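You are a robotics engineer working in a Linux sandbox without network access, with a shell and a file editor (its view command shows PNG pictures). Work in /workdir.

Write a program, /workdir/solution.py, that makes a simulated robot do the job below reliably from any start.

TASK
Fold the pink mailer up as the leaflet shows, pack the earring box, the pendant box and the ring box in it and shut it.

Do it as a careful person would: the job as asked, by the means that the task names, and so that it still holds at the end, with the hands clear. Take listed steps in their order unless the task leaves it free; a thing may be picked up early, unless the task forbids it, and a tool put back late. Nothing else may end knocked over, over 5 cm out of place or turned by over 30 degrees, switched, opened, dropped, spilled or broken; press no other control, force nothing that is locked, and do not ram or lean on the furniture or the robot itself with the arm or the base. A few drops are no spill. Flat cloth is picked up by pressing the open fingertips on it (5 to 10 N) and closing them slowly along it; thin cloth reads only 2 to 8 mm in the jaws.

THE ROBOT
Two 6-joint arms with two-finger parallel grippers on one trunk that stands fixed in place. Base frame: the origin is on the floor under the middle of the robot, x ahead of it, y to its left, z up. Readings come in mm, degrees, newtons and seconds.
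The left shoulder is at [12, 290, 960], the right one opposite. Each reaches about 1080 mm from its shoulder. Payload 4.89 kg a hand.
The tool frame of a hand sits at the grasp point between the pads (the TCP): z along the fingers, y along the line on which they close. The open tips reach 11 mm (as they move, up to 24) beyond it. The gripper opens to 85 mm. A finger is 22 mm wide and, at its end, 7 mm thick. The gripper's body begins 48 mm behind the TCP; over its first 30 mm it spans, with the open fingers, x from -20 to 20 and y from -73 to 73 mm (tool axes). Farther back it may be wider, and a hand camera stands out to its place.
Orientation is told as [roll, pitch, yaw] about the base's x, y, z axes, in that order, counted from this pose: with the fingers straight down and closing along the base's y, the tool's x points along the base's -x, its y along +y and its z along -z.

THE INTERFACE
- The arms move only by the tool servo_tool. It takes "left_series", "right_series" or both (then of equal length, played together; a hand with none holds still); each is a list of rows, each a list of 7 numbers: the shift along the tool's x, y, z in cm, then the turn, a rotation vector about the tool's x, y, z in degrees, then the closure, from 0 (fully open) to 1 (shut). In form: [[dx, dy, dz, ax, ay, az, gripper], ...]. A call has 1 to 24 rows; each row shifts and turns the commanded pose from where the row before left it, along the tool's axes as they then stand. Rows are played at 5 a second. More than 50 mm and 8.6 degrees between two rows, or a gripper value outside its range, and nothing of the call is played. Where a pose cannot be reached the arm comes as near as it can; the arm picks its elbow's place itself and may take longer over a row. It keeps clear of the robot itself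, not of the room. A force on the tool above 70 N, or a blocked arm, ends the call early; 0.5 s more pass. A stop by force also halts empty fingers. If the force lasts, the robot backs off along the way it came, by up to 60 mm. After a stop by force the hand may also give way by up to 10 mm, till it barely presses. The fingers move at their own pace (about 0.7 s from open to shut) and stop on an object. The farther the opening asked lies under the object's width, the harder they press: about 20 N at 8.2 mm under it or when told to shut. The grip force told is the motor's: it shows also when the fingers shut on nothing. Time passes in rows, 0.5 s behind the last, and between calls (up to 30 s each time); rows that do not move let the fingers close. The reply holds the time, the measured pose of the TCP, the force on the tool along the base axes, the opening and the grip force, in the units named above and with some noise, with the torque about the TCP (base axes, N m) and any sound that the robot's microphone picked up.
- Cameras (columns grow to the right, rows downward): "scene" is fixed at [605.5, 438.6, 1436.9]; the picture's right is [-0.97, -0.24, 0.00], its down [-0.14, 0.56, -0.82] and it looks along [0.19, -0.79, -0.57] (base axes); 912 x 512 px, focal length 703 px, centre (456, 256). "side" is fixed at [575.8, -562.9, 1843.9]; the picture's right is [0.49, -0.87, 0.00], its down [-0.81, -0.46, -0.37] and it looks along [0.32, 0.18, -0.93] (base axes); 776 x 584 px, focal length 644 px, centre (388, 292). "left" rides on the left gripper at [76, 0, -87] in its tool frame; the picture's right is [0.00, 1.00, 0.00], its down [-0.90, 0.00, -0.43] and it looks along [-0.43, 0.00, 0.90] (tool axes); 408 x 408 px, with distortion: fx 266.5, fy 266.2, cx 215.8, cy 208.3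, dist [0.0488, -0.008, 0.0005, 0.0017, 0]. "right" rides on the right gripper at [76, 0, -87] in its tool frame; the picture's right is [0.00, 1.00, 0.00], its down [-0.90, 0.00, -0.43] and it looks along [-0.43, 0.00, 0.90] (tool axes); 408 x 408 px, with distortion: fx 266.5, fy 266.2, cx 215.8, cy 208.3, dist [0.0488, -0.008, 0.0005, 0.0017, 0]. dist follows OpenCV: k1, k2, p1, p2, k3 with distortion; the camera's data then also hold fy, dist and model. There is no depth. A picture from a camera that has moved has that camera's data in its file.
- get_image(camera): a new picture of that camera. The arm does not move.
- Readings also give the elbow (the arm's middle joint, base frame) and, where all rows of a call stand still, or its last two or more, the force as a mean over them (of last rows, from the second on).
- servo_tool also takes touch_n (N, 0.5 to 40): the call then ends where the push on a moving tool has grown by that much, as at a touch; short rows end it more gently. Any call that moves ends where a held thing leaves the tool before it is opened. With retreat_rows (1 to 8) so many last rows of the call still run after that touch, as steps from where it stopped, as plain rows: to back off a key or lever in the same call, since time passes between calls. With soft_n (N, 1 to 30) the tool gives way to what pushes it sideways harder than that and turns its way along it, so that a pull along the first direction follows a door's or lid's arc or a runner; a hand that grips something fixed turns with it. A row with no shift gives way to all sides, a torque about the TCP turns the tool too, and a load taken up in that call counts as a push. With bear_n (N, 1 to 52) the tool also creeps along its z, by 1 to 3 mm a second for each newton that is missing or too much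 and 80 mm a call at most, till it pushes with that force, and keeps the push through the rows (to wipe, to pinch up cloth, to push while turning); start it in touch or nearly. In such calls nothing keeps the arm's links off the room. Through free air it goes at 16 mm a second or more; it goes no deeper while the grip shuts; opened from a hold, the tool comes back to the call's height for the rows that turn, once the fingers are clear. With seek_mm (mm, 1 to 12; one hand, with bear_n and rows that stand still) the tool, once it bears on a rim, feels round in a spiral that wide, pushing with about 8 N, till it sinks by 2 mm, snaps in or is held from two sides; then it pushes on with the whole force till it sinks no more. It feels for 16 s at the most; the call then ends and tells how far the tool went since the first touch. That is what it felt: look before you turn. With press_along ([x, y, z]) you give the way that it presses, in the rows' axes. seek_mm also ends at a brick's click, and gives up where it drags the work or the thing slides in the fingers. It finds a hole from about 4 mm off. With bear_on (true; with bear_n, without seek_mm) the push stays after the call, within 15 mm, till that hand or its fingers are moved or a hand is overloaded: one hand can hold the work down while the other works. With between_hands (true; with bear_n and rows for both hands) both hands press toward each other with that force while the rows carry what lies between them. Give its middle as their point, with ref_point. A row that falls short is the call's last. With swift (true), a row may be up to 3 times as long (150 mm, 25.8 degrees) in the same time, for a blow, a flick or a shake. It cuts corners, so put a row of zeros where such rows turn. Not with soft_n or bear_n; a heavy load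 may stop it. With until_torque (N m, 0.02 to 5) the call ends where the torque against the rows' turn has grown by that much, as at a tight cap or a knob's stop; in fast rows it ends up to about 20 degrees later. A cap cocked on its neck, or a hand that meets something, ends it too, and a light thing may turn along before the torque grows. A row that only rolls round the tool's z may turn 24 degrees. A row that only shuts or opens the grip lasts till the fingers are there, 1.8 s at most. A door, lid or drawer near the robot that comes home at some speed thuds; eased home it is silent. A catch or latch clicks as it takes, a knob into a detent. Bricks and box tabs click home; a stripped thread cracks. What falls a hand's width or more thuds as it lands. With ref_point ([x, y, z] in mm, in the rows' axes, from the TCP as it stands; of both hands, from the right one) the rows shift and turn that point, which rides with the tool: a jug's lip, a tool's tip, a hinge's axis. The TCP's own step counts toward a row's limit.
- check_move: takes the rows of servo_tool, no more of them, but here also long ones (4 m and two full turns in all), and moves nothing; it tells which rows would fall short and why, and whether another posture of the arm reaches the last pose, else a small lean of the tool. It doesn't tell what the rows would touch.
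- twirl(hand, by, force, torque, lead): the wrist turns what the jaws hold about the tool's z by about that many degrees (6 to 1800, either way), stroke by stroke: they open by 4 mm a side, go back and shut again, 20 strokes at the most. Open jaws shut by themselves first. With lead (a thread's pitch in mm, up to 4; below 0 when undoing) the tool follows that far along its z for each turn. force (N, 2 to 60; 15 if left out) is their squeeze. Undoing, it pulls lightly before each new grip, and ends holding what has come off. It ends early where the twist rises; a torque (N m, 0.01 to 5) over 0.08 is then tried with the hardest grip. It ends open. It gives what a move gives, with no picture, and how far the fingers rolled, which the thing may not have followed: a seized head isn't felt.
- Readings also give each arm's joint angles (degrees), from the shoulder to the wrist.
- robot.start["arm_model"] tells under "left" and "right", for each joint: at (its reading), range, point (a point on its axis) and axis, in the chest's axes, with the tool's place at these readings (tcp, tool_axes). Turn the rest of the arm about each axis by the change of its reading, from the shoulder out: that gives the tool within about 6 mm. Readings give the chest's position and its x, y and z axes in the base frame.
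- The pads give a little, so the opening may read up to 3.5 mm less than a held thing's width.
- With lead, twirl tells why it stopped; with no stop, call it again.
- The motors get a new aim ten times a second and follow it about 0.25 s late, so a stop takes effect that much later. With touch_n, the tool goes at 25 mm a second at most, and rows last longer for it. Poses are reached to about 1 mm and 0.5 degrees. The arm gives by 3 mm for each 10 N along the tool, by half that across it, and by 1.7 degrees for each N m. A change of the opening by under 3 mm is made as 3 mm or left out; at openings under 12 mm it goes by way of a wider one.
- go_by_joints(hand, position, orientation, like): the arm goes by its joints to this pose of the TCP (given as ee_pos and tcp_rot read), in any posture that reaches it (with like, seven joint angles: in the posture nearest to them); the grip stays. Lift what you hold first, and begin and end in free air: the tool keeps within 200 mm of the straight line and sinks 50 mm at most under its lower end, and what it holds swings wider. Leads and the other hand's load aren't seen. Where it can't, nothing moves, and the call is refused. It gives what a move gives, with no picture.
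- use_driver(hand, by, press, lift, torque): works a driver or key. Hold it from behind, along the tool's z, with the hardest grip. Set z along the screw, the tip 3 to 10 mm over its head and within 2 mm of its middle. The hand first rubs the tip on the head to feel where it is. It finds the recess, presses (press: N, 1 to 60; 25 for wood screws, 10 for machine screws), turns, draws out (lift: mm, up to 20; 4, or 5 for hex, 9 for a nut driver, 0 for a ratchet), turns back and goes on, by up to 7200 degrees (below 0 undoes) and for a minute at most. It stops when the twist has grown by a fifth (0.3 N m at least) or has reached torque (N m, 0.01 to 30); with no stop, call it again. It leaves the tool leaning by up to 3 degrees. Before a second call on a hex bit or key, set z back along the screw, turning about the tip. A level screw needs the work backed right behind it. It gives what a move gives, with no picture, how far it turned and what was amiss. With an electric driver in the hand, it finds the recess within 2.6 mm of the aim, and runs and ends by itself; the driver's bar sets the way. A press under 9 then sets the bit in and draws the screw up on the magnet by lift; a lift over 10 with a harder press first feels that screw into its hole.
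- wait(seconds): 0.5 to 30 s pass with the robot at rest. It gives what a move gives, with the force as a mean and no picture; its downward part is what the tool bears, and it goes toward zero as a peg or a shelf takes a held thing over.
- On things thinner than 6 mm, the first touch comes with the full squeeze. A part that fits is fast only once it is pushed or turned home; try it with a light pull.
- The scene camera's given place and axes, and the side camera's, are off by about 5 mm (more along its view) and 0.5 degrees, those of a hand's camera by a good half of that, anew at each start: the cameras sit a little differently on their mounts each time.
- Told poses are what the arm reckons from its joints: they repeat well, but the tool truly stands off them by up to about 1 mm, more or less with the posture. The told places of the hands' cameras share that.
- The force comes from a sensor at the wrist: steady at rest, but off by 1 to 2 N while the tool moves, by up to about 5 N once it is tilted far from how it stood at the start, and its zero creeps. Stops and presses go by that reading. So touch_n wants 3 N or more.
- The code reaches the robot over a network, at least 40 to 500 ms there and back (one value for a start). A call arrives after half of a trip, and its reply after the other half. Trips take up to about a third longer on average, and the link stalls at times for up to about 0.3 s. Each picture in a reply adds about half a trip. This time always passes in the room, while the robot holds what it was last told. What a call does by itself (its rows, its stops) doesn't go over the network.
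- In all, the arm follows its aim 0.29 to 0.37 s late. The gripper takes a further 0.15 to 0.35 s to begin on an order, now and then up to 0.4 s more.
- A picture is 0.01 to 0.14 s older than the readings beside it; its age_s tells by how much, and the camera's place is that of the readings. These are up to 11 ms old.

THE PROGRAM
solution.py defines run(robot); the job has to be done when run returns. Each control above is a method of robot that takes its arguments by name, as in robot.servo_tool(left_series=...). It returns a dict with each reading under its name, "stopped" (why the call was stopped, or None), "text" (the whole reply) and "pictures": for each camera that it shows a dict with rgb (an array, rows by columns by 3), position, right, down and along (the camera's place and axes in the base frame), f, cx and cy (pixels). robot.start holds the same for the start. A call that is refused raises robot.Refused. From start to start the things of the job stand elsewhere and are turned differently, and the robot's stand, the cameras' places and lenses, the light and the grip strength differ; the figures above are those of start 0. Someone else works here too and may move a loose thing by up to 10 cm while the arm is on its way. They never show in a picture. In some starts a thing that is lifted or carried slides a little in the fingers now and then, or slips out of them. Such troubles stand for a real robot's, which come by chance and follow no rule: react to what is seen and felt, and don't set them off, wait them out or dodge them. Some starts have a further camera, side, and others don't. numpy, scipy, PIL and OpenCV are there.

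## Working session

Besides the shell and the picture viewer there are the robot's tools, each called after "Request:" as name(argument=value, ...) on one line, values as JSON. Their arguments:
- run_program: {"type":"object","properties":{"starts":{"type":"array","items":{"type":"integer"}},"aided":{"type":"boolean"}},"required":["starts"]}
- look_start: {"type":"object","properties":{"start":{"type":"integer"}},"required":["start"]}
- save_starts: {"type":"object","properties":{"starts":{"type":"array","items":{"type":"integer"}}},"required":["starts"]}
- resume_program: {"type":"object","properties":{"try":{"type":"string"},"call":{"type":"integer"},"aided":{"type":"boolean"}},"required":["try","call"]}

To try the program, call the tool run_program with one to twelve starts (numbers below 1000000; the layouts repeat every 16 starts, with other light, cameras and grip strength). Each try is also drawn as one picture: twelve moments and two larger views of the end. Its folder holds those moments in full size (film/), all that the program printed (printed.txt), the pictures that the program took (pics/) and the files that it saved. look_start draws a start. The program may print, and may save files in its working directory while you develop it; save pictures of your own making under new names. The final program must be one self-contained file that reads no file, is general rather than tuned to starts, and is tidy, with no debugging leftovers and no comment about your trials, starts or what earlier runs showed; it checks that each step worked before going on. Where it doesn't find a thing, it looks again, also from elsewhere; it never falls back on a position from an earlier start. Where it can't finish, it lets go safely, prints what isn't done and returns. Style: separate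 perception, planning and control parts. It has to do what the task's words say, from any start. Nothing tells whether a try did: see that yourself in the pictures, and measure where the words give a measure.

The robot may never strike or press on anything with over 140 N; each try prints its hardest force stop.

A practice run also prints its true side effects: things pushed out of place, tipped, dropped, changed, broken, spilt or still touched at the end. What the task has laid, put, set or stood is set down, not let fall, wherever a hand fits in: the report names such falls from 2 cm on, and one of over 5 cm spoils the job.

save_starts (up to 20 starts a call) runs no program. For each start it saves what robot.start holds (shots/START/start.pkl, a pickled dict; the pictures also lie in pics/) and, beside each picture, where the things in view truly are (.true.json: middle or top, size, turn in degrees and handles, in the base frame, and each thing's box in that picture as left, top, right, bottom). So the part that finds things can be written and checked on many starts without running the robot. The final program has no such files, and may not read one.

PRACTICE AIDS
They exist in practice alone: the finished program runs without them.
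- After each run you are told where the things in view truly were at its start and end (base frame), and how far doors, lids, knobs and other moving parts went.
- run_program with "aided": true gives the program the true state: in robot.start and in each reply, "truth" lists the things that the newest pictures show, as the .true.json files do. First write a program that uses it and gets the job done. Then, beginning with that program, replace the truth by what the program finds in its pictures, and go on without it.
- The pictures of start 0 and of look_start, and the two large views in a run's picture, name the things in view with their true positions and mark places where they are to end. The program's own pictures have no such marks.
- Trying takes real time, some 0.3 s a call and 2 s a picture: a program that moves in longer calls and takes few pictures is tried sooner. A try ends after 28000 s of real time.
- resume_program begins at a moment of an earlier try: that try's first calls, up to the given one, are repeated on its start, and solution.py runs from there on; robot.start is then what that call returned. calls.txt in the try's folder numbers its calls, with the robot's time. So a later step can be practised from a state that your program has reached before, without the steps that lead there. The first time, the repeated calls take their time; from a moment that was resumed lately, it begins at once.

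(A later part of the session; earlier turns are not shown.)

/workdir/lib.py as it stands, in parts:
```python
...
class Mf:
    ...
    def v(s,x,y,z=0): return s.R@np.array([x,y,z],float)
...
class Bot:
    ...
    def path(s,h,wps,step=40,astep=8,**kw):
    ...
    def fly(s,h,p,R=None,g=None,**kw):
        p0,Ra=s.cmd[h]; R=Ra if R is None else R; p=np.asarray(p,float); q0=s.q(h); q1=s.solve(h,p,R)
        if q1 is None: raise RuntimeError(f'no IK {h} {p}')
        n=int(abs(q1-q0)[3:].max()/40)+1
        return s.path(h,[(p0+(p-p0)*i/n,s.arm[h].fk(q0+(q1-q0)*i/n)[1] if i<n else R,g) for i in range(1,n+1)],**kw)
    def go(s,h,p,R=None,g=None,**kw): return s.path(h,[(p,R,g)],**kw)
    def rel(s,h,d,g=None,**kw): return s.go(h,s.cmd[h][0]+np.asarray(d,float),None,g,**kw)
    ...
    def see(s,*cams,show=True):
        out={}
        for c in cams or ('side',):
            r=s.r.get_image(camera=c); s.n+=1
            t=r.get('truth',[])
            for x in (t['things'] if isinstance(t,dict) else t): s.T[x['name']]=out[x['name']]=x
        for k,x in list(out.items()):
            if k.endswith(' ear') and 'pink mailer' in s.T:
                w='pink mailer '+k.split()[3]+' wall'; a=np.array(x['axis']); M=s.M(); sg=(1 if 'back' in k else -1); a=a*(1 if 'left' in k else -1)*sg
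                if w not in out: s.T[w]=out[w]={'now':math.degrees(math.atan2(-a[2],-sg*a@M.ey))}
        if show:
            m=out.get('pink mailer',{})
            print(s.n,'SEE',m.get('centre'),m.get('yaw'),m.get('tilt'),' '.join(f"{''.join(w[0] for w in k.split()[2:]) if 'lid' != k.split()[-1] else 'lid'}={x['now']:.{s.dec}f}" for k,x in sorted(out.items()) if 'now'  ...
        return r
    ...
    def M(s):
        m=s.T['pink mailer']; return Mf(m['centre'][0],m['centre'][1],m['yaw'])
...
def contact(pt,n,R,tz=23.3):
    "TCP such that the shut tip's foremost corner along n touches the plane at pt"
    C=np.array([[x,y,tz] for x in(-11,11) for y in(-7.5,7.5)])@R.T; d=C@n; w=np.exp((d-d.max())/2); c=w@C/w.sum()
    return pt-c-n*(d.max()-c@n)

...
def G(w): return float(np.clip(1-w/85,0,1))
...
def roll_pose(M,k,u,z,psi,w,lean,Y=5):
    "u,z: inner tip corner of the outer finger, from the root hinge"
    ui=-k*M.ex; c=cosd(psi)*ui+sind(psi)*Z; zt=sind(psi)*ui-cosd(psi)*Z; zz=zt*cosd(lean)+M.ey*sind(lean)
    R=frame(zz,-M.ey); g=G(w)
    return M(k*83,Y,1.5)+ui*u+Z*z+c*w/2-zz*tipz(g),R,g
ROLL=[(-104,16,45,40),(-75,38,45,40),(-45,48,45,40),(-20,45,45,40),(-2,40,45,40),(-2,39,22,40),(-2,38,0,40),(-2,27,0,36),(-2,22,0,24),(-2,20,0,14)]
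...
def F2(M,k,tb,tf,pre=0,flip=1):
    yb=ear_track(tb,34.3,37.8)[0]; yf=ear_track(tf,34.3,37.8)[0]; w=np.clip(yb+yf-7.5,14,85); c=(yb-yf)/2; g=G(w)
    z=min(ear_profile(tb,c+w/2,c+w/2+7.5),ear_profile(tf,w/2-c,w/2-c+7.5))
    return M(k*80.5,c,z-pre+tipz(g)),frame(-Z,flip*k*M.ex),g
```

Request:
resume_program(try="025_start0", call=261, aided=true)

```text
start 0: the program ran to its end; ended at 410 s after 15 calls; force stops 0; side effects: mailer right front ear is still touched; mailer right back ear is still touched; mailer left side is still touched; mailer left inner is still touched; mailer lid is still touched; picture: runs/029_start0/film.png
truly, at the start (base frame, mm): pink mailer middle [824.0, -364.0, 741.0], turned -86.0 degrees; earring box middle [960.0, -184.0, 750.0], turned 140.0 degrees; pink mailer inside top [828.0, -364.0, 743.0], turned -86.0 degrees; pendant box middle [887.0, -96.0, 749.0], turned 177.0 degrees; ring box middle [795.0, -104.0, 752.0], turned 12.0 degrees; polish jar middle [755.0, 15.0, 760.0], turned -90.0 degrees; cleaner bottle middle [755.0, -42.0, 773.0], turned -90.0 degrees; pink mailer front wall middle [751.0, -370.0, 741.0], turned to 0.0 degrees (shut 90.0, open 0.0); pink mailer right front ear middle [760.0, -470.0, 741.0], turned to -0.0 degrees (shut 90.0, open 0.0); pink mailer left front ear middle [744.0, -269.0, 741.0], turned to -0.0 degrees (shut 90.0, open 0.0); wax stick middle [813.0, 15.0, 763.0], turned -90.0 degrees; ear back tin middle [817.0, -42.0, 760.0], turned -90.0 degrees; dusting brush middle [865.0, 15.0, 772.0], turned -90.0 degrees; pink mailer right outer wall middle [832.0, -472.0, 741.0], turned to -0.0 degrees (shut 90.0, open 0.0); pink mailer left outer wall middle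 [815.0, -257.0, 741.0], turned to -0.0 degrees (shut 90.0, open 0.0); pink mailer right wall top middle [834.0, -499.0, 741.0], turned to -0.0 degrees (shut 90.0, open 0.0)
truly, at the end (base frame, mm): pink mailer middle [700.0, -332.0, 741.0], turned -91.0 degrees; earring box middle [960.0, -184.0, 750.0], turned 140.0 degrees; pink mailer inside top [704.0, -332.0, 743.0], turned -91.0 degrees; pendant box middle [887.0, -96.0, 749.0], turned 177.0 degrees; ring box middle [795.0, -104.0, 752.0], turned 12.0 degrees; pink mailer left wall top middle [702.0, -252.0, 789.0], turned to 99.2 degrees (shut 90.0, open 0.0); pink mailer left inner wall middle [701.0, -265.0, 767.0], turned to 57.6 degrees (shut 90.0, open 0.0); pink mailer left outer wall middle [702.0, -249.0, 766.0], turned to 89.9 degrees (shut 90.0, open 0.0); pink mailer right back ear middle [728.0, -412.0, 765.0], turned to 90.6 degrees (shut 90.0, open 0.0); pink mailer left front ear middle [674.0, -252.0, 763.0], turned to 91.1 degrees (shut 90.0, open 0.0); pink mailer right front ear middle [672.0, -412.0, 763.0], turned to 89.5 degrees (shut 90.0, open 0.0); pink mailer right outer wall middle [699.0, -434.0, 757.0], turned to 41.2 degrees (shut 90.0, open 0.0); pink mailer right wall top middle [698.0, -454.0, 775.0], turned to 1.1 degrees (shut 90.0, open 0.0); pink mailer left back ear middle [730.0, -253.0, 765.0], turned to 89.5 degrees (shut 90.0, open 0.0); pink mailer right inner wall middle [698.0, -474.0, 794.0], turned to 1.2 degrees (shut 90.0, open 0.0); pink mailer right lid wing middle [760.0, -422.0, 836.0], turned to -0.3 degrees (shut 90.0, open 0.0)
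truly, parts that move: pink mailer front wall turns from 90 (shut) to 0 (open) degrees: 0 at the start, 0 to 93 on the way, 93 at the end; pink mailer right front ear turns from 90 (shut) to 0 (open) degrees: -0 at the start, -0 to 89.5 on the way, 89.5 at the end; pink mailer left front ear turns from 90 (shut) to 0 (open) degrees: -0 at the start, -0 to 92.4 on the way, 91.1 at the end; pink mailer right outer wall turns from 90 (shut) to 0 (open) degrees: -0 at the start, -0 to 41.2 on the way, 41.2 at the end; pink mailer left outer wall turns from 90 (shut) to 0 (open) degrees: -0 at the start, -0 to 90.6 on the way, 89.9 at the end; pink mailer right wall top turns from 90 (shut) to 0 (open) degrees: -0 at the start, -0 to 1.1 on the way, 1.1 at the end; pink mailer right back ear turns from 90 (shut) to 0 (open) degrees: 90.3 at the start, 90.3 to 90.6 on the way, 90.6 at the end; pink mailer right inner wall turns from 90 (shut) to 0 (open) degrees: 1.2 at the start, 1.2 to 1.2 on the way, 1.2 at the end
1 SEE [700.0, -332.0, 741.0] -91.0 0 bw=-90.0 fw=-87.1 lbe=91.4 lfe=91.1 liw=10.2 low=90.6 lwt=49.6 rbe=90.5 rfe=89.4 row=41.2
{'name': 'pink mailer right front ear', 'centre': [672.0, -412.0, 763.0], 'handles': [[688.0, -412.0, 758.0]], 'moves': 'turns', 'axis': [0.05, 0.0, 1.0], 'pivot': [651.0, -411.0, 766.0], 'now': 89.4, 'shut_open': [90.0, 0.0]} {'name': 'pink mailer right back ear', 'centre': [727.0, -412.0, 764.0], 'handles': [[711.0, -412.0, 760.0]], 'moves': 'turns', 'axis': [0.0, 0.0, -1.0], 'pivot': [748.0, -413.0, 766.0], 'now': 90.5, 'shut_open': [90.0, 0.0]} {'name': 'pink mailer left front ear', 'centre': [675.0, -252.0, 763.0], 'handles': [[691.0, -253.0, 758.0]], 'moves': 'turns', 'axis': [-0.05, 0.0, -1.0], 'pivot': [654.0, -251.0, 766.0], 'now':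 91.1, 'shut_open': [90.0, 0.0]}
2 l [ 696.7 -245.5  809.2] e [0.5 0.2 0.1] 0.2 F [0.2 5.3 1.6] o 28.3  
3 SEE [700.0, -332.0, 742.0] -91.0 0 bw=-90.0 fw=-87.1 lbe=91.4 lfe=91.1 liw=11.3 low=90.5 lwt=66.4 rbe=90.5 rfe=89.4 row=41.2
4 l [ 696.5 -248.2  811. ] e [0.3 0.2 0.4] 0.1 F [0.6 4.  2.9] o 22.1  
5 SEE [700.0, -332.0, 741.0] -91.0 0 bw=-90.0 fw=-87.1 lbe=91.1 lfe=91.1 liw=23.7 low=90.2 lwt=69.7 rbe=90.5 rfe=89.5 row=41.2
6 l [ 696.5 -248.2  807. ] e [0.2 0.2 4.4] 0.2 F [-0.8  5.1  8.2] o 22.1  
7 SEE [700.0, -332.0, 741.0] -91.0 0 bw=-90.0 fw=-87.1 lbe=91.1 lfe=91.1 liw=23.6 low=90.2 lwt=69.8 rbe=90.5 rfe=89.4 row=41.2
8 l [ 696.4 -252.3  802.4] e [ 0.4  0.2 11.9] 1.0 F [-2.7  8.5 18.8] o 21.6  
9 SEE [700.0, -332.0, 741.0] -91.0 0 bw=-90.0 fw=-87.1 lbe=91.1 lfe=91.1 liw=22.8 low=90.2 lwt=70.5 rbe=90.5 rfe=89.4 row=41.2
10 l [ 696.4 -255.9  794.9] e [ 0.3 -0.9  2.1] 0.3 F [1.1 0.9 2.5] o 19.3  stopped in row 4 (left hand): the held thing left the tool
11 SEE [700.0, -332.0, 741.0] -91.0 0 bw=-91.7 fw=-88.3 lbe=92.3 lfe=92.4 liw=50.4 low=90.6 lwt=99.0 rbe=90.6 rfe=89.5 row=41.2
12 l [ 696.4 -253.9  789. ] e [-0.3 -1.3  6.7] 0.8 F [ 0.2 -2.  10.9] o 17.1  
13 SEE [700.0, -332.0, 741.0] -91.0 0 bw=-91.7 fw=-88.3 lbe=91.4 lfe=91.9 liw=56.9 low=90.4 lwt=99.1 rbe=90.6 rfe=89.5 row=41.2
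14 l [ 696.4 -251.9  784. ] e [-0.4 -2.9 11.6] 1.2 F [ 0.  -2.5 18.8] o 17.1  
15 SEE [700.0, -332.0, 741.0] -91.0 0 bw=-91.7 fw=-88.3 lbe=89.6 lfe=91.2 liw=57.6 low=89.9 lwt=99.1 rbe=90.6 rfe=89.5 row=41.2
```

```bash
cd /workdir; sed -i "s/math.atan2(-a\[2\],-sg\*a@M.ey)/math.atan2(a[2],sg*a@M.ey)/" lib.py
cat > solution.py <<'EOF'
import sys,os; sys.path.insert(0,'/workdir')
from lib import *
def run(robot):
    b=Bot(robot); b.dec=1; b.see('side'); M=Mf(700,-332,-91); b.lax=True
    p,R,g=F2(Mf(700.5,-332,-91),1,78,78,3); b.cmd['right']=p,R; b.grip['right']=g
    for z,w in((801,20),(798,14),(796,14),(794,14),(792,14),(790,14),(788,14),(786,14),(784,14),(788,14),(791,14),(793,14)):
        b.path('right',[([*p[:2],z],R,G(w))]*3); b.see('side')
    b.quiet=True
    p,R,g=roll_pose(M,-1,*ROLL[0],25); b.fly('left',p+110*Z-M.ex*15,R,g); b.go('left',p-M.ex*15); b.go('left',p)
    b.path('left',[roll_pose(M,-1,*w,25) for w in ROLL[1:4]],step=12,astep=5); b.quiet=False; b.see('side')
    for w in ROLL[4:]+[(-1.5,20,0,9),(-2,20,0,30)]:
        b.path('left',[roll_pose(M,-1,*w,25)]*2,step=12,astep=5); b.see('side')
EOF
```

```text
(no output)
```

Request:
resume_program(try="024_start0", call=240, aided=true)

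```text
start 0: the program ran to its end; ended at 422 s after 46 calls; force stops 0; side effects: mailer right front ear is still touched; mailer right back ear is still touched; mailer left side is still touched; mailer left inner is still touched; mailer right dust is still touched; picture: runs/030_start0/film.png
truly, at the start (base frame, mm): pink mailer middle [824.0, -364.0, 741.0], turned -86.0 degrees; earring box middle [960.0, -184.0, 750.0], turned 140.0 degrees; pink mailer inside top [828.0, -364.0, 743.0], turned -86.0 degrees; pendant box middle [887.0, -96.0, 749.0], turned 177.0 degrees; ring box middle [795.0, -104.0, 752.0], turned 12.0 degrees; polish jar middle [755.0, 15.0, 760.0], turned -90.0 degrees; cleaner bottle middle [755.0, -42.0, 773.0], turned -90.0 degrees; pink mailer front wall middle [751.0, -370.0, 741.0], turned to 0.0 degrees (shut 90.0, open 0.0); pink mailer right front ear middle [760.0, -470.0, 741.0], turned to -0.0 degrees (shut 90.0, open 0.0); pink mailer left front ear middle [744.0, -269.0, 741.0], turned to -0.0 degrees (shut 90.0, open 0.0); wax stick middle [813.0, 15.0, 763.0], turned -90.0 degrees; ear back tin middle [817.0, -42.0, 760.0], turned -90.0 degrees; dusting brush middle [865.0, 15.0, 772.0], turned -90.0 degrees; pink mailer right outer wall middle [832.0, -472.0, 741.0], turned to -0.0 degrees (shut 90.0, open 0.0); pink mailer left outer wall middle [815.0, -257.0, 741.0], turned to -0.0 degrees (shut 90.0, open 0.0); pink mailer right wall top middle [834.0, -499.0, 741.0], turned to -0.0 degrees (shut 90.0, open 0.0)
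truly, at the end (base frame, mm): pink mailer middle [701.0, -332.0, 742.0], turned -91.0 degrees; earring box middle [960.0, -184.0, 750.0], turned 140.0 degrees; pink mailer inside top [705.0, -332.0, 743.0], turned -91.0 degrees; pendant box middle [887.0, -96.0, 749.0], turned 177.0 degrees; ring box middle [795.0, -104.0, 752.0], turned 12.0 degrees; pink mailer left inner wall middle [702.0, -267.0, 772.0], turned to 76.1 degrees (shut 90.0, open 0.0); pink mailer left wall top middle [702.0, -252.0, 791.0], turned to 72.9 degrees (shut 90.0, open 0.0); pink mailer left outer wall middle [702.0, -248.0, 766.0], turned to 89.2 degrees (shut 90.0, open 0.0); pink mailer left front ear middle [672.0, -251.0, 766.0], turned to 89.3 degrees (shut 90.0, open 0.0); pink mailer left back ear middle [733.0, -253.0, 766.0], turned to 89.3 degrees (shut 90.0, open 0.0); pink mailer right back ear middle [730.0, -412.0, 766.0], turned to 90.3 degrees (shut 90.0, open 0.0); pink mailer right front ear middle [669.0, -412.0, 766.0], turned to 89.2 degrees (shut 90.0, open 0.0); pink mailer right outer wall middle [699.0, -434.0, 757.0], turned to 41.2 degrees (shut 90.0, open 0.0); pink mailer right wall top middle [698.0, -454.0, 775.0], turned to 1.1 degrees (shut 90.0, open 0.0); pink mailer right inner wall middle [698.0, -473.0, 794.0], turned to 1.1 degrees (shut 90.0, open 0.0); pink mailer right lid wing middle [761.0, -422.0, 837.0], turned to -0.5 degrees (shut 90.0, open 0.0)
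truly, parts that move: pink mailer front wall turns from 90 (shut) to 0 (open) degrees: 0 at the start, 0 to 91.5 on the way, 85.6 at the end; pink mailer right front ear turns from 90 (shut) to 0 (open) degrees: -0 at the start, -0 to 90.6 on the way, 89.2 at the end; pink mailer left front ear turns from 90 (shut) to 0 (open) degrees: -0 at the start, -0 to 101.1 on the way, 89.3 at the end; pink mailer right outer wall turns from 90 (shut) to 0 (open) degrees: -0 at the start, -0 to 41.2 on the way, 41.2 at the end; pink mailer left outer wall turns from 90 (shut) to 0 (open) degrees: -0 at the start, -0 to 91.1 on the way, 89.2 at the end; pink mailer right wall top turns from 90 (shut) to 0 (open) degrees: -0 at the start, -0 to 1.2 on the way, 1.1 at the end; pink mailer right inner wall turns from 90 (shut) to 0 (open) degrees: 1.2 at the start, 1.1 to 1.2 on the way, 1.1 at the end; pink mailer right back ear turns from 90 (shut) to 0 (open) degrees: 89.6 at the start, 89.4 to 91.5 on the way, 90.3 at the end
41.2 tf=91.1
18 r [ 699.1 -412.5  784. ] e [2.  0.5 8.6] 1.1 F [ 0.2 -1.5 17.4] o 17.9  
19 SEE [700.0, -332.0, 741.0] -91.0 0 bw=89.6 fw=91.5 lbe=90.8 lid=-12.6 rbe=90.8 rfe=89.7 row=41.2 tf=91.1
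20 r [ 699.1 -412.5  788. ] e [1.  0.6 5.6] 0.6 F [-0.2  0.3 11. ] o 17.1  
21 SEE [700.0, -332.0, 742.0] -91.0 0 bw=88.5 fw=90.3 lbe=90.8 lid=-10.6 rbe=90.8 rfe=89.8 row=41.2 tf=91.1
22 r [ 699.1 -412.5  791. ] e [0.7 0.3 4.7] 0.5 F [1.  1.1 7.7] o 16.8  
23 SEE [701.0, -332.0, 742.0] -91.0 0 bw=85.9 fw=87.9 lbe=90.8 lid=-6.2 rbe=90.6 rfe=89.6 row=41.2 tf=91.1
24 r [ 699.1 -412.5  793. ] e [0.6 0.3 4.2] 0.1 F [ 0.5 -0.1  7. ] o 16.0  
25 SEE [701.0, -332.0, 742.0] -91.0 0 bw=84.6 fw=86.0 lbe=90.8 lid=-3.8 rbe=90.5 rfe=89.5 row=41.2 tf=91.1
30 SEE [701.0, -332.0, 742.0] -91.0 0 bw=83.7 fw=85.4 lbe=94.1 lfe=95.4 liw=11.3 low=90.9 lwt=18.5 rbe=90.4 rfe=89.4 row=41.2
31 l [ 697.2 -247.1  809.7] e [0.2 1.6 0.6] 0.3 F [-0.4  6.4  3.1] o 41.7  
32 SEE [700.0, -333.0, 741.0] -91.0 0 bw=83.7 fw=85.4 lbe=97.5 lfe=101.1 liw=10.1 low=91.1 lwt=48.8 rbe=91.1 rfe=90.1 row=41.2
33 l [ 697.  -258.1  806.4] e [-0.2  0.1  0. ] 0.1 F [-0.5  2.3  2.4] o 40.3  
34 SEE [700.0, -333.0, 741.0] -91.0 0 bw=83.7 fw=85.4 lbe=97.3 lfe=100.4 liw=8.1 low=91.1 lwt=80.9 rbe=91.5 rfe=90.5 row=41.2
35 l [ 696.9 -266.9  799.3] e [0.  0.3 1.3] 0.3 F [1.4 1.  2.6] o 40.0  
36 SEE [700.0, -333.0, 741.0] -91.0 0 bw=84.2 fw=85.4 lbe=94.3 lfe=94.0 liw=21.8 low=90.7 lwt=92.0 rbe=91.5 rfe=90.5 row=41.2
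37 l [ 696.7 -264.9  788.8] e [-0.5  0.2  0.3] 0.3 F [-1.   1.   2.6] o 36.4  
38 SEE [700.0, -333.0, 741.0] -91.0 0 bw=84.2 fw=85.4 lbe=93.6 lfe=91.2 liw=40.5 low=90.5 lwt=92.7 rbe=91.5 rfe=90.6 row=41.2
39 l [ 696.4 -258.9  784.7] e [0.2 0.2 0.2] 0.2 F [-1.3  2.  -0.2] o 24.1  
40 SEE [701.0, -333.0, 742.0] -91.0 0 bw=84.3 fw=85.4 lbe=89.7 lfe=89.2 liw=61.3 low=88.6 lwt=93.7 rbe=91.3 rfe=90.2 row=41.2
41 l [ 696.4 -253.9  783. ] e [-0.2 -1.6  1.6] 0.5 F [-0.6 -2.3  1.9] o 18.5  
42 SEE [701.0, -333.0, 741.0] -91.0 0 bw=84.2 fw=85.4 lbe=89.2 lfe=89.2 liw=79.2 low=88.5 lwt=85.4 rbe=91.2 rfe=90.2 row=41.2
43 l [ 696.4 -251.9  783. ] e [-0.2 -0.7  1.8] 0.6 F [-2.1  1.3  3.1] o 13.2  
44 SEE [701.0, -332.0, 741.0] -91.0 0 bw=84.2 fw=85.4 lbe=89.3 lfe=89.3 liw=100.1 low=89.1 lwt=72.8 rbe=90.2 rfe=89.1 row=41.2
45 l [ 696.5 -261.9  782.3] e [-0.   0.2 -0.4] 0.4 F [-0.1  3.   0.1] o 30.5  
46 SEE [701.0, -332.0, 741.0] -91.0 0 bw=84.2 fw=85.4 lbe=89.3 lfe=89.3 liw=76.1 low=89.3 lwt=72.9 rbe=90.3 rfe=89.2 row=41.2
```

```bash
cd /workdir; head -20 runs/030_start0/printed.txt | cut -c1-150
cat > solution.py <<'EOF'
import sys,os; sys.path.insert(0,'/workdir')
from lib import *
def run(robot):
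    b=Bot(robot); b.dec=1; b.see('side'); M=Mf(701,-332,-91); b.lax=True
    b.cmd['left']=roll_pose(Mf(700,-332,-91),-1,-2,20,0,14,25)[:2]; b.grip['left']=G(14)
    p,R,g=roll_pose(M,-1,-1.5,18,0,9.5,25); b.path('left',[(p,R,1)]*4); b.see('side'); print(b.last['text'])
    b.rel('left',[0,0,-3]); b.see('side')
    b.rel('left',[0,0,-3]); b.see('side')
    for w in [(-2,18,0,20),(-2,20,0,30)]:
        b.path('left',[roll_pose(M,-1,*w,25)]*2,step=12,astep=5); b.see('side')
EOF
```

```text
1 SEE [700.0, -332.0, 741.0] -91.0 0 bw=72.9 fw=72.5 lbe=90.9 rbe=90.4 rfe=89.3 row=41.2 tf=91.1
2 r [ 699.1 -412.5  801. ] e [0.4 0.7 3.6] 0.2 F [ 2.6 -1.3  7.8] o 19.6  
3 SEE [700.0, -332.0, 741.0] -91.0 0 bw=78.6 fw=76.6 lbe=90.9 rbe=90.9 rfe=89.8 row=41.2 tf=91.1
4 r [ 699.1 -412.5  798. ] e [0.5 0.5 4.3] 0.1 F [2.  0.3 8.9] o 12.3  
5 SEE [700.0, -332.0, 742.0] -91.0 0 bw=81.7 fw=79.5 lbe=90.9 rbe=90.8 rfe=89.7 row=41.2 tf=91.1
6 r [ 699.1 -412.5  796. ] e [0.5 0.5 5.3] 0.2 F [ 0.4  0.7 11.1] o 12.0  
7 SEE [700.0, -332.0, 742.0] -91.0 0 bw=82.7 fw=80.2 lbe=90.9 rbe=90.7 rfe=89.6 row=41.2 tf=91.1
8 r [ 699.1 -412.5  794. ] e [1.5 0.5 6.1] 0.3 F [ 0.1 -0.5 12.5] o 12.9  
9 SEE [700.0, -332.0, 742.0] -91.0 0 bw=84.1 fw=82.6 lbe=90.8 lid=-3.2 rbe=90.6 rfe=89.5 row=41.2 tf=91.1
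10 r [ 699.1 -412.5  792. ] e [0.7 0.4 6.7] 0.5 F [ 0.2 -0.9 13.1] o 14.3  
11 SEE [700.0, -332.0, 741.0] -91.0 0 bw=86.1 fw=84.5 lbe=90.8 lid=-5.9 rbe=90.7 rfe=89.6 row=41.2 tf=91.1
12 r [ 699.1 -412.5  790. ] e [1.6 0.4 7.4] 0.6 F [ 0.1  0.3 13.8] o 14.8  
13 SEE [700.0, -332.0, 742.0] -91.0 0 bw=87.2 fw=86.0 lbe=90.8 lid=-8.2 rbe=90.6 rfe=89.5 row=41.2 tf=91.1
14 r [ 699.1 -412.5  788. ] e [1.4 0.1 6.7] 0.8 F [ 0.8  0.1 13.8] o 17.1  
15 SEE [700.0, -332.0, 742.0] -91.0 0 bw=88.9 fw=89.1 lbe=90.8 lid=-11.2 rbe=90.5 rfe=89.4 row=41.2 tf=91.1
16 r [ 699.1 -412.5  786. ] e [1.4 0.8 7.8] 0.9 F [ 0.7 -1.6 15.7] o 17.6  
17 SEE [700.0, -332.0, 741.0] -91.0 0 bw=89.1 fw=90.2 lbe=90.8 lid=-11.4 rbe=90.9 rfe=89.8 row=41.2 tf=91.1
18 r [ 699.1 -412.5  784. ] e [2.  0.5 8.6] 1.1 F [ 0.2 -1.5 17.4] o 17.9  
19 SEE [700.0, -332.0, 741.0] -91.0 0 bw=89.6 fw=91.5 lbe=90.8 lid=-12.6 rbe=90.8 rfe=89.7 row=41.2 tf=91.1
20 r [ 699.1 -412.5  788. ] e [1.  0.6 5.6] 0.6 F [-0.2  0.3 11. ] o 17.1  
```

Request:
resume_program(try="030_start0", call=282, aided=true)

```text
start 0: the program ran to its end; ended at 427 s after 11 calls; force stops 0; side effects: mailer right front ear is still touched; mailer right back ear is still touched; mailer left side is still touched; mailer left inner is still touched; mailer right dust is still touched; picture: runs/031_start0/film.png
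truly, at the start (base frame, mm): pink mailer middle [824.0, -364.0, 741.0], turned -86.0 degrees; earring box middle [960.0, -184.0, 750.0], turned 140.0 degrees; pink mailer inside top [828.0, -364.0, 743.0], turned -86.0 degrees; pendant box middle [887.0, -96.0, 749.0], turned 177.0 degrees; ring box middle [795.0, -104.0, 752.0], turned 12.0 degrees; polish jar middle [755.0, 15.0, 760.0], turned -90.0 degrees; cleaner bottle middle [755.0, -42.0, 773.0], turned -90.0 degrees; pink mailer front wall middle [751.0, -370.0, 741.0], turned to 0.0 degrees (shut 90.0, open 0.0); pink mailer right front ear middle [760.0, -470.0, 741.0], turned to -0.0 degrees (shut 90.0, open 0.0); pink mailer left front ear middle [744.0, -269.0, 741.0], turned to -0.0 degrees (shut 90.0, open 0.0); wax stick middle [813.0, 15.0, 763.0], turned -90.0 degrees; ear back tin middle [817.0, -42.0, 760.0], turned -90.0 degrees; dusting brush middle [865.0, 15.0, 772.0], turned -90.0 degrees; pink mailer right outer wall middle [832.0, -472.0, 741.0], turned to -0.0 degrees (shut 90.0, open 0.0); pink mailer left outer wall middle [815.0, -257.0, 741.0], turned to -0.0 degrees (shut 90.0, open 0.0); pink mailer right wall top middle [834.0, -499.0, 741.0], turned to -0.0 degrees (shut 90.0, open 0.0)
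truly, at the end (base frame, mm): pink mailer middle [701.0, -332.0, 741.0], turned -91.0 degrees; earring box middle [960.0, -184.0, 750.0], turned 140.0 degrees; pink mailer inside top [705.0, -332.0, 743.0], turned -91.0 degrees; pendant box middle [887.0, -96.0, 749.0], turned 177.0 degrees; ring box middle [795.0, -104.0, 752.0], turned 12.0 degrees; pink mailer left inner wall middle [702.0, -267.0, 772.0], turned to 73.8 degrees (shut 90.0, open 0.0); pink mailer left wall top middle [703.0, -252.0, 790.0], turned to 74.8 degrees (shut 90.0, open 0.0); pink mailer left outer wall middle [703.0, -249.0, 766.0], turned to 89.1 degrees (shut 90.0, open 0.0); pink mailer left front ear middle [673.0, -252.0, 766.0], turned to 89.3 degrees (shut 90.0, open 0.0); pink mailer left back ear middle [733.0, -253.0, 766.0], turned to 89.3 degrees (shut 90.0, open 0.0); pink mailer right back ear middle [730.0, -413.0, 766.0], turned to 90.7 degrees (shut 90.0, open 0.0); pink mailer right front ear middle [669.0, -412.0, 766.0], turned to 89.6 degrees (shut 90.0, open 0.0); pink mailer right outer wall middle [699.0, -434.0, 757.0], turned to 41.2 degrees (shut 90.0, open 0.0); pink mailer right wall top middle [698.0, -454.0, 775.0], turned to 1.1 degrees (shut 90.0, open 0.0); pink mailer right inner wall middle [698.0, -474.0, 794.0], turned to 1.1 degrees (shut 90.0, open 0.0); pink mailer right lid wing middle [761.0, -423.0, 837.0], turned to -0.5 degrees (shut 90.0, open 0.0)
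truly, parts that move: pink mailer front wall turns from 90 (shut) to 0 (open) degrees: 0 at the start, 0 to 91.5 on the way, 85.6 at the end; pink mailer right front ear turns from 90 (shut) to 0 (open) degrees: -0 at the start, -0 to 90.6 on the way, 89.6 at the end; pink mailer left front ear turns from 90 (shut) to 0 (open) degrees: -0 at the start, -0 to 101.1 on the way, 89.3 at the end; pink mailer right outer wall turns from 90 (shut) to 0 (open) degrees: -0 at the start, -0 to 41.2 on the way, 41.2 at the end; pink mailer left outer wall turns from 90 (shut) to 0 (open) degrees: -0 at the start, -0 to 91.1 on the way, 89.1 at the end; pink mailer right wall top turns from 90 (shut) to 0 (open) degrees: -0 at the start, -0 to 1.2 on the way, 1.1 at the end; pink mailer right back ear turns from 90 (shut) to 0 (open) degrees: 90.4 at the start, 90.4 to 91.5 on the way, 90.7 at the end; pink mailer right inner wall turns from 90 (shut) to 0 (open) degrees: 1.2 at the start, 1.1 to 1.2 on the way, 1.1 at the end
1 SEE [701.0, -333.0, 741.0] -91.0 0 bw=84.2 fw=85.4 lbe=89.2 lfe=89.2 liw=79.2 low=88.5 lwt=85.4 rbe=91.2 rfe=90.2 row=41.2
2 l [ 697.4 -252.2  781. ] e [-0.8 -1.4  3.9] 0.8 F [-1.6 -1.3  5.9] o 14.3  
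3 SEE [701.0, -332.0, 741.0] -91.0 0 bw=84.2 fw=85.4 lbe=89.2 lfe=89.3 liw=95.5 low=88.9 lwt=75.3 rbe=91.0 rfe=89.9 row=41.2
t: 420.9
left_ee_pos: [696.6, -253.6, 784.9]
left_tcp_rot: [-0.9, -24.8, -0.5]
left_contact_force: [-1.6, -1.3, 5.9]
left_mean force: [-1.65, -1.47, 5.75]
left_torque: [-0.57, -0.06, 0.05]
left_opening: 14.3
left_grip_force: 15.6
left_joint angles: [42.3, 67.1, 0.0, 46.1, 132.8, 105.5, 38.9]
left_elbow: [345.0, 151.0, 1125.0]
right_ee_pos: [699.5, -412.1, 797.2]
right_tcp_rot: [-0.1, 0.0, 88.9]
right_contact_force: [0.6, 0.0, 7.2]
right_mean force: [0.65, 0.2, 7.14]
right_torque: [0.08, 0.01, -0.01]
right_opening: 16.0
right_grip_force: 0.1
right_joint angles: [-11.4, 34.7, 0.0, 99.0, 133.8, 90.0, -100.3]
right_elbow: [298.0, -461.0, 1309.9]
left joints allow a turn about the tool's z of: [210.0, -130.0]
chest position: [-0.2, 0.0, 960.0]
chest axes: [[1.0, 0.0, 0.0003], [0.0, 1.0, -0.0001], [-0.0003, 0.0001, 1.0]]
4 l [ 697.4 -252.2  778. ] e [-0.8 -1.5  6.9] 0.8 F [-3.6  1.2 10.4] o 14.3  
5 SEE [701.0, -332.0, 741.0] -91.0 0 bw=84.2 fw=85.4 lbe=89.3 lfe=89.3 liw=96.4 low=89.2 lwt=74.5 rbe=90.9 rfe=89.9 row=41.2
6 l [ 697.4 -252.2  775. ] e [-0.8 -1.6  9.9] 0.7 F [-4.3  2.7 15.2] o 14.3  
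7 SEE [701.0, -332.0, 741.0] -91.0 0 bw=84.2 fw=85.4 lbe=89.4 lfe=89.4 liw=96.9 low=89.5 lwt=74.0 rbe=90.9 rfe=89.9 row=41.2
8 l [ 697.4 -256.9  780.8] e [-0.4 -0.1 -0. ] 0.3 F [-0.2  0.9 -1.1] o 20.7  
9 SEE [701.0, -332.0, 742.0] -91.0 0 bw=84.2 fw=85.4 lbe=89.1 lfe=89.2 liw=85.4 low=88.3 lwt=77.8 rbe=90.8 rfe=89.7 row=41.2
10 l [ 697.5 -261.9  782.3] e [-0.2  0.3 -0.1] 0.3 F [0.1 2.9 0. ] o 30.5  
11 SEE [701.0, -332.0, 741.0] -91.0 0 bw=84.2 fw=85.4 lbe=89.3 lfe=89.3 liw=73.8 low=89.1 lwt=74.8 rbe=90.7 rfe=89.6 row=41.2
```

```bash
cd /workdir; 
cat > solution.py <<'EOF'
import sys,os; sys.path.insert(0,'/workdir')
from lib import *
def run(robot):
    b=Bot(robot); b.dec=1; b.see('side'); M=Mf(701,-332,-91); b.lax=True
    b.cmd['left']=roll_pose(Mf(700,-332,-91),-1,-2,22,0,24,25)[:2]; b.grip['left']=G(24)
    b.path('left',[roll_pose(M,-1,-2,11,0,26,25)]*2); b.see('side')
    p,R,g=roll_pose(M,-1,-1.5,13,0,14,25); b.path('left',[(p,R,g)]*3); b.see('side')
    p,R,g=roll_pose(M,-1,-1.5,14.5,0,9.7,25); b.path('left',[(p,R,1)]*4); b.see('side','left')
    for i in range(3): b.rel('left',[0,0,-3]); b.see('side')
    for w in [(-2,14,0,20),(-2,20,0,30)]:
        b.path('left',[roll_pose(M,-1,*w,25)]*2,step=12,astep=5); b.see('side')
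EOF
```

```text
(no output)
```

Request:
resume_program(try="030_start0", call=280, aided=true)

```text
start 0: the program ran to its end; ended at 430 s after 18 calls; force stops 0; side effects: mailer right front ear is still touched; mailer right back ear is still touched; mailer right dust is still touched; picture: runs/032_start0/film.png
truly, at the start (base frame, mm): pink mailer middle [824.0, -364.0, 741.0], turned -86.0 degrees; earring box middle [960.0, -184.0, 750.0], turned 140.0 degrees; pink mailer inside top [828.0, -364.0, 743.0], turned -86.0 degrees; pendant box middle [887.0, -96.0, 749.0], turned 177.0 degrees; ring box middle [795.0, -104.0, 752.0], turned 12.0 degrees; polish jar middle [755.0, 15.0, 760.0], turned -90.0 degrees; cleaner bottle middle [755.0, -42.0, 773.0], turned -90.0 degrees; pink mailer front wall middle [751.0, -370.0, 741.0], turned to 0.0 degrees (shut 90.0, open 0.0); pink mailer right front ear middle [760.0, -470.0, 741.0], turned to -0.0 degrees (shut 90.0, open 0.0); pink mailer left front ear middle [744.0, -269.0, 741.0], turned to -0.0 degrees (shut 90.0, open 0.0); wax stick middle [813.0, 15.0, 763.0], turned -90.0 degrees; ear back tin middle [817.0, -42.0, 760.0], turned -90.0 degrees; dusting brush middle [865.0, 15.0, 772.0], turned -90.0 degrees; pink mailer right outer wall middle [832.0, -472.0, 741.0], turned to -0.0 degrees (shut 90.0, open 0.0); pink mailer left outer wall middle [815.0, -257.0, 741.0], turned to -0.0 degrees (shut 90.0, open 0.0); pink mailer right wall top middle [834.0, -499.0, 741.0], turned to -0.0 degrees (shut 90.0, open 0.0)
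truly, at the end (base frame, mm): pink mailer middle [701.0, -334.0, 741.0], turned -91.0 degrees; earring box middle [960.0, -184.0, 750.0], turned 140.0 degrees; pink mailer inside top [705.0, -334.0, 743.0], turned -91.0 degrees; pendant box middle [887.0, -96.0, 749.0], turned 177.0 degrees; ring box middle [795.0, -104.0, 752.0], turned 12.0 degrees; pink mailer left wall top middle [703.0, -254.0, 790.0], turned to 76.3 degrees (shut 90.0, open 0.0); pink mailer left inner wall middle [703.0, -257.0, 768.0], turned to 102.6 degrees (shut 90.0, open 0.0); pink mailer left outer wall middle [703.0, -250.0, 766.0], turned to 89.5 degrees (shut 90.0, open 0.0); pink mailer left front ear middle [673.0, -253.0, 766.0], turned to 89.4 degrees (shut 90.0, open 0.0); pink mailer right back ear middle [730.0, -414.0, 766.0], turned to 91.3 degrees (shut 90.0, open 0.0); pink mailer right front ear middle [670.0, -413.0, 766.0], turned to 90.3 degrees (shut 90.0, open 0.0); pink mailer right outer wall middle [700.0, -435.0, 757.0], turned to 41.0 degrees (shut 90.0, open 0.0); pink mailer right wall top middle [699.0, -456.0, 775.0], turned to 1.1 degrees (shut 90.0, open 0.0); pink mailer right inner wall middle [699.0, -475.0, 794.0], turned to 1.1 degrees (shut 90.0, open 0.0); pink mailer right lid wing middle [761.0, -424.0, 837.0], turned to -0.5 degrees (shut 90.0, open 0.0); pink mailer front wall middle [651.0, -333.0, 765.0], turned to 85.5 degrees (shut 90.0, open 0.0)
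truly, parts that move: pink mailer front wall turns from 90 (shut) to 0 (open) degrees: 0 at the start, 0 to 91.5 on the way, 85.5 at the end; pink mailer right front ear turns from 90 (shut) to 0 (open) degrees: -0 at the start, -0 to 90.6 on the way, 90.3 at the end; pink mailer left front ear turns from 90 (shut) to 0 (open) degrees: -0 at the start, -0 to 101.1 on the way, 89.4 at the end; pink mailer right outer wall turns from 90 (shut) to 0 (open) degrees: -0 at the start, -0 to 41.2 on the way, 41 at the end; pink mailer left outer wall turns from 90 (shut) to 0 (open) degrees: -0 at the start, -0 to 91.1 on the way, 89.5 at the end; pink mailer right wall top turns from 90 (shut) to 0 (open) degrees: -0 at the start, -0 to 1.2 on the way, 1.1 at the end; pink mailer right back ear turns from 90 (shut) to 0 (open) degrees: 90.4 at the start, 88.1 to 91.5 on the way, 91.3 at the end; pink mailer right inner wall turns from 90 (shut) to 0 (open) degrees: 1.2 at the start, 1.1 to 1.2 on the way, 1.1 at the end
1 SEE [701.0, -333.0, 742.0] -91.0 0 bw=84.3 fw=85.4 lbe=89.7 lfe=89.2 liw=61.3 low=88.6 lwt=93.7 rbe=91.3 rfe=90.2 row=41.2
2 l [ 697.4 -259.9  773.6] e [-0.3 -0.1  0.7] 0.2 F [-1.2  0.4  2.1] o 26.9  
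3 SEE [701.0, -333.0, 741.0] -91.0 0 bw=84.3 fw=85.4 lbe=89.3 lfe=89.2 liw=63.4 low=88.5 lwt=94.2 rbe=91.3 rfe=90.2 row=41.2
4 l [ 697.3 -254.4  776. ] e [ 0.1  0.4 -0.2] 0.2 F [-0.8  4.   0.8] o 18.8  
5 SEE [701.0, -330.0, 742.0] -91.0 0 bw=84.2 fw=85.4 lbe=89.3 lfe=89.3 liw=88.8 low=89.2 lwt=78.7 rbe=88.1 rfe=87.0 row=41.2
6 l [ 697.4 -252.3  777.5] e [ 0.2  1.1 -0.8] 0.5 F [-0.3  4.4 -0.7] o 9.5  
8 SEE [701.0, -332.0, 742.0] -91.0 1 bw=83.7 fw=85.4 lbe=89.4 lfe=89.4 liw=106.8 low=89.8 lwt=73.4 rbe=89.8 rfe=88.7 row=41.2
9 l [ 697.4 -252.3  774.5] e [0.5 0.9 0.3] 0.4 F [ 0.3  5.2 -0.2] o 9.2  
10 SEE [701.0, -332.0, 742.0] -91.0 0 bw=83.7 fw=85.4 lbe=89.5 lfe=89.5 liw=106.6 low=90.0 lwt=73.7 rbe=90.2 rfe=89.1 row=41.2
11 l [ 697.4 -252.3  771.5] e [0.2 0.6 3.1] 0.3 F [1.9 5.6 3.7] o 9.2  
12 SEE [701.0, -332.0, 741.0] -91.0 0 bw=83.7 fw=85.4 lbe=89.5 lfe=89.5 liw=106.5 low=90.0 lwt=73.7 rbe=90.4 rfe=89.4 row=41.2
13 l [ 697.4 -252.3  768.5] e [0.2 0.6 6. ] 0.2 F [-1.3  5.1  9.4] o 9.2  
14 SEE [701.0, -332.0, 741.0] -91.0 0 bw=83.7 fw=85.4 lbe=89.5 lfe=89.5 liw=106.5 low=90.0 lwt=73.8 rbe=90.5 rfe=89.4 row=41.2
15 l [ 697.4 -256.9  776.8] e [ 0.   0.1 -0.1] 0.2 F [-0.5  1.8  0.1] o 20.4  
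16 SEE [701.0, -334.0, 741.0] -91.0 0 bw=84.3 fw=85.4 lbe=89.4 lfe=89.4 liw=103.0 low=89.5 lwt=75.9 rbe=91.2 rfe=90.3 row=41.0
17 l [ 697.5 -261.9  782.3] e [-0.3  0.  -0.3] 0.2 F [-0.1  2.9 -0.5] o 30.5  
18 SEE [701.0, -334.0, 741.0] -91.0 0 bw=84.3 fw=85.4 lbe=89.4 lfe=89.4 liw=102.6 low=89.5 lwt=76.3 rbe=91.3 rfe=90.3 row=41.0
```

```bash
cd /workdir; 
cat > solution.py <<'EOF'
import sys,os; sys.path.insert(0,'/workdir')
from lib import *
def run(robot):
    b=Bot(robot); b.dec=1; b.see('side'); M=Mf(701,-334,-91); b.lax=True
    b.rel('left',[0,0,45]); b.see('side','left')
    R=roll_pose(M,-1,-2,20,0,30,20)[1]; pt=M(-77,0,52)
    b.go('left',contact(pt+8*Z,-Z,R),R,1); b.go('left',contact(pt+3*Z,-Z,R),R,1)
    for d in(0,2,4,6,8,10):
        b.path('left',[(contact(pt-d*Z,-Z,R),)]*2); b.see('side'); print({k:v for k,v in b.last.items() if not k.startswith(('left','right','chest','text','truth','pictures'))})
    b.rel('left',[0,0,40]); b.see('side')
    b.grip['right']=G(14); b.rel('right',[0,0,10]); b.see('side'); b.rel('right',[0,0,100]); b.see('side','left','right')
EOF
```

```text
(no output)
```

Request:
resume_program(try="032_start0", call=298, aided=true)

```text
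start 0: the program ran to its end; ended at 447 s after 26 calls; force stops 0; side effects: none; picture: runs/033_start0/film.png
truly, at the start (base frame, mm): pink mailer middle [824.0, -364.0, 741.0], turned -86.0 degrees; earring box middle [960.0, -184.0, 750.0], turned 140.0 degrees; pink mailer inside top [828.0, -364.0, 743.0], turned -86.0 degrees; pendant box middle [887.0, -96.0, 749.0], turned 177.0 degrees; ring box middle [795.0, -104.0, 752.0], turned 12.0 degrees; polish jar middle [755.0, 15.0, 760.0], turned -90.0 degrees; cleaner bottle middle [755.0, -42.0, 773.0], turned -90.0 degrees; pink mailer front wall middle [751.0, -370.0, 741.0], turned to 0.0 degrees (shut 90.0, open 0.0); pink mailer right front ear middle [760.0, -470.0, 741.0], turned to -0.0 degrees (shut 90.0, open 0.0); pink mailer left front ear middle [744.0, -269.0, 741.0], turned to -0.0 degrees (shut 90.0, open 0.0); wax stick middle [813.0, 15.0, 763.0], turned -90.0 degrees; ear back tin middle [817.0, -42.0, 760.0], turned -90.0 degrees; dusting brush middle [865.0, 15.0, 772.0], turned -90.0 degrees; pink mailer right outer wall middle [832.0, -472.0, 741.0], turned to -0.0 degrees (shut 90.0, open 0.0); pink mailer left outer wall middle [815.0, -257.0, 741.0], turned to -0.0 degrees (shut 90.0, open 0.0); pink mailer right wall top middle [834.0, -499.0, 741.0], turned to -0.0 degrees (shut 90.0, open 0.0)
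truly, at the end (base frame, mm): pink mailer middle [747.0, -420.0, 741.0], turned -90.0 degrees; earring box middle [960.0, -184.0, 750.0], turned 140.0 degrees; pink mailer inside top [751.0, -420.0, 743.0], turned -90.0 degrees; pendant box middle [887.0, -96.0, 749.0], turned 177.0 degrees; ring box middle [795.0, -104.0, 752.0], turned 12.0 degrees; pink mailer tuck flap middle [784.0, -420.0, 885.0], turned to 89.2 degrees (shut 90.0, open 0.0); pink mailer left wall top middle [747.0, -339.0, 789.0], turned to 93.9 degrees (shut 90.0, open 0.0); pink mailer left front ear middle [718.0, -340.0, 765.0], turned to 89.4 degrees (shut 90.0, open 0.0); pink mailer left outer wall middle [747.0, -336.0, 766.0], turned to 89.4 degrees (shut 90.0, open 0.0); pink mailer lid middle [801.0, -420.0, 837.0], turned to -0.6 degrees (shut 90.0, open 0.0); pink mailer left lid wing middle [801.0, -331.0, 838.0], turned to 0.2 degrees (shut 90.0, open 0.0); pink mailer left inner wall middle [747.0, -343.0, 766.0], turned to 85.3 degrees (shut 90.0, open 0.0); pink mailer left back ear middle [776.0, -339.0, 765.0], turned to 89.4 degrees (shut 90.0, open 0.0); pink mailer front wall middle [697.0, -420.0, 765.0], turned to 87.3 degrees (shut 90.0, open 0.0); pink mailer right lid wing middle [802.0, -509.0, 838.0], turned to -0.5 degrees (shut 90.0, open 0.0); pink mailer right front ear middle [718.0, -500.0, 765.0], turned to 89.1 degrees (shut 90.0, open 0.0)
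truly, parts that move: pink mailer front wall turns from 90 (shut) to 0 (open) degrees: 0 at the start, 0 to 87.3 on the way, 87.3 at the end; pink mailer right front ear turns from 90 (shut) to 0 (open) degrees: -0 at the start, -0 to 90.4 on the way, 89.1 at the end; pink mailer left front ear turns from 90 (shut) to 0 (open) degrees: -0 at the start, -0 to 90 on the way, 89.4 at the end; pink mailer right outer wall turns from 90 (shut) to 0 (open) degrees: -0 at the start, -0 to 41.2 on the way, 41 at the end; pink mailer left outer wall turns from 90 (shut) to 0 (open) degrees: -0 at the start, -0 to 90.5 on the way, 89.4 at the end; pink mailer right wall top turns from 90 (shut) to 0 (open) degrees: -0 at the start, -0 to 1.1 on the way, 1.1 at the end; pink mailer left wall top turns from 90 (shut) to 0 (open) degrees: 93.7 at the start, 73.4 to 94.2 on the way, 93.9 at the end; pink mailer left inner wall turns from 90 (shut) to 0 (open) degrees: 61.3 at the start, 61.3 to 106.8 on the way, 85.3 at the end
1 SEE [701.0, -334.0, 741.0] -91.0 0 bw=84.3 fw=85.5 lfe=89.4 liw=102.6 low=89.5 lwt=76.3 rbe=91.3 rfe=90.3 row=41.0
2 l [ 697.1 -261.8  827. ] e [-0.1  0.   0.3] 0.1 F [ 0.7  1.8 -0.4] o 30.5  
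4 SEE [701.0, -334.0, 741.0] -91.0 0 bw=84.3 fw=85.4 lfe=89.4 liw=102.3 low=89.5 lwt=76.7 rbe=91.3 rfe=90.3 row=41.0
5 l [ 704.2 -257.   825.7] e [-0.   0.   0.5] 0.2 F [ 0.3  1.5 -0.2] o 0.0  
6 l [ 704.2 -257.   820.7] e [-0.3 -0.2 -0.1] 0.2 F [-0.4  2.5 -0.3] o 0.0  
7 l [ 704.2 -257.   817.7] e [0.5 0.2 0.1] 0.2 F [-0.2  1.2  1.2] o 0.0  
8 SEE [701.0, -334.0, 741.0] -91.0 0 bw=84.3 fw=85.4 lfe=89.4 liw=100.9 low=89.5 lwt=78.1 rbe=91.3 rfe=90.3 row=41.0
{'stopped': None, 't': 435.6}
9 l [ 704.2 -257.   815.7] e [0.3 0.3 1.8] 0.2 F [0.5 1.9 4.2] o 0.0  heard: click
10 SEE [701.0, -334.0, 741.0] -91.0 0 bw=84.9 fw=86.0 lfe=89.4 liw=97.9 low=89.4 lwt=81.1 rbe=91.3 rfe=90.3 row=41.0
{'stopped': None, 't': 436.9, 'heard': 'click'}
11 l [ 704.2 -257.   813.7] e [0.3 0.1 3.7] 0.3 F [-0.5  2.3  7. ] o 0.0  
12 SEE [701.0, -334.0, 741.0] -91.0 0 bw=86.0 fw=87.1 lfe=89.4 liw=97.9 low=89.6 lwt=81.1 rbe=91.3 rfe=90.4 row=41.0
{'stopped': None, 't': 438.2}
13 l [ 704.2 -257.   811.7] e [ 0.2 -0.6  5.3] 0.4 F [-0.9  1.9  9.4] o 0.0  
14 SEE [701.0, -334.0, 741.0] -91.0 0 bw=86.0 fw=87.1 lfe=89.5 liw=93.4 low=90.0 lwt=85.7 rbe=91.3 rfe=90.4 row=41.0
{'stopped': None, 't': 439.6}
15 l [ 704.2 -257.   809.7] e [ 0.2 -1.1  6.8] 0.4 F [-1.2  2.2 11.1] o 0.0  
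16 SEE [701.0, -334.0, 741.0] -91.0 0 bw=86.0 fw=87.1 lfe=89.9 liw=89.1 low=90.5 lwt=90.0 rbe=91.3 rfe=90.4 row=41.0
{'stopped': None, 't': 440.9}
17 l [ 704.2 -257.   807.7] e [ 0.2 -1.   8.1] 0.6 F [-1.2  1.9 14. ] o 0.0  
18 SEE [701.0, -334.0, 741.0] -91.0 0 bw=86.0 fw=87.1 lfe=90.0 liw=85.2 low=90.5 lwt=93.9 rbe=91.4 rfe=90.4 row=41.0
{'stopped': None, 't': 442.2}
19 l [ 704.2 -257.   847.7] e [-0.   0.3 -0.5] 0.2 F [-0.4  2.3 -0.1] o 0.0  
20 SEE [701.0, -334.0, 741.0] -91.0 0 bw=86.0 fw=87.1 lfe=89.4 liw=85.2 low=89.4 lwt=94.0 rbe=91.4 rfe=90.4 row=41.0
21 r [ 699.7 -412.4  807.4] e [-0.3  0.2 -4.3] 0.3 F [-0.2 -0.1  0.2] o 13.7  stopped in row 1 (right hand): the held thing left the tool
22 SEE [702.0, -334.0, 743.0] -91.0 2 bw=84.9 fw=88.9 lfe=89.4 liw=85.2 low=89.4 lwt=94.0 rbe=89.6 rfe=89.4 row=41.0
23 r [ 699.4 -412.2  903.1] e [0.4 0.  0.4] 0.3 F [0.  0.3 0.6] o 14.0  
26 SEE [747.0, -420.0, 741.0] -90.0 0 bw=87.0 fw=87.3 lbe=89.4 lfe=89.4 liw=85.3 low=89.4 lwt=93.9 rfe=89.1 tf=89.2
```

```bash
cd /workdir
cat >> lib.py <<'EOF'
ROLL2=[(-104,16,45,40),(-75,38,45,40),(-45,48,45,40),(-20,45,45,40),(-3,40,45,40),(-2,39,22,40),(-2,38,0,40),(-2,27,0,36),(-2,11,0,27)]
def roll(b,h,M,k,lean=25,press=16):
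    q=b.quiet; b.lax=True
    p,R,g=roll_pose(M,k,*ROLL2[0],lean); b.fly(h,p+110*Z+k*M.ex*15,R,g); b.path(h,[(p+k*M.ex*15,),(p,)])
    b.path(h,[roll_pose(M,k,*w,lean) for w in ROLL2[1:]],step=12,astep=5); b.see('side')
    b.path(h,[roll_pose(M,k,-1.5,13,0,14,lean)]*3); p,R,g=roll_pose(M,k,-1.5,14.5,0,9.7,lean); b.path(h,[(p,R,1)]*4); b.see('side')
    b.rel(h,[0,0,-5]); b.path(h,[roll_pose(M,k,-3,14,0,20,lean)]*2); b.path(h,[roll_pose(M,k,-8,60,0,26,lean)]); b.see('side')
    R=roll_pose(M,k,-2,20,0,30,20)[1]; pt=M(k*77,0,52)
    b.path(h,[(contact(pt+8*Z,-Z,R),R,1)]*2); b.path(h,[(contact(pt-(press*.3+5)*Z,-Z,R),)]*2,step=3); b.see('side'); b.lax=False
EOF
cat > solution.py <<'EOF'
import sys,os; sys.path.insert(0,'/workdir')
from lib import *
def run(robot):
    b=Bot(robot); b.see('side'); M=Mf(701,-334,-91); b.lax=True
    b.grip['right']=G(14); b.rel('right',M.v(12,0,6)); b.rel('right',M.v(5,0,20)); b.rel('right',M.v(20,-25,20)); b.see('side'); b.rel('right',[0,0,60]); b.see('side')
    roll(b,'right',M,1)
    b.lax=True; b.rel('right',M.v(10,-20,60)); b.rel('left',M.v(-10,-20,60)); b.rel('right',M.v(100,-20,60)); b.rel('left',M.v(-100,-20,60)); b.see('side','scene')
EOF
```

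```text
(no output)
```

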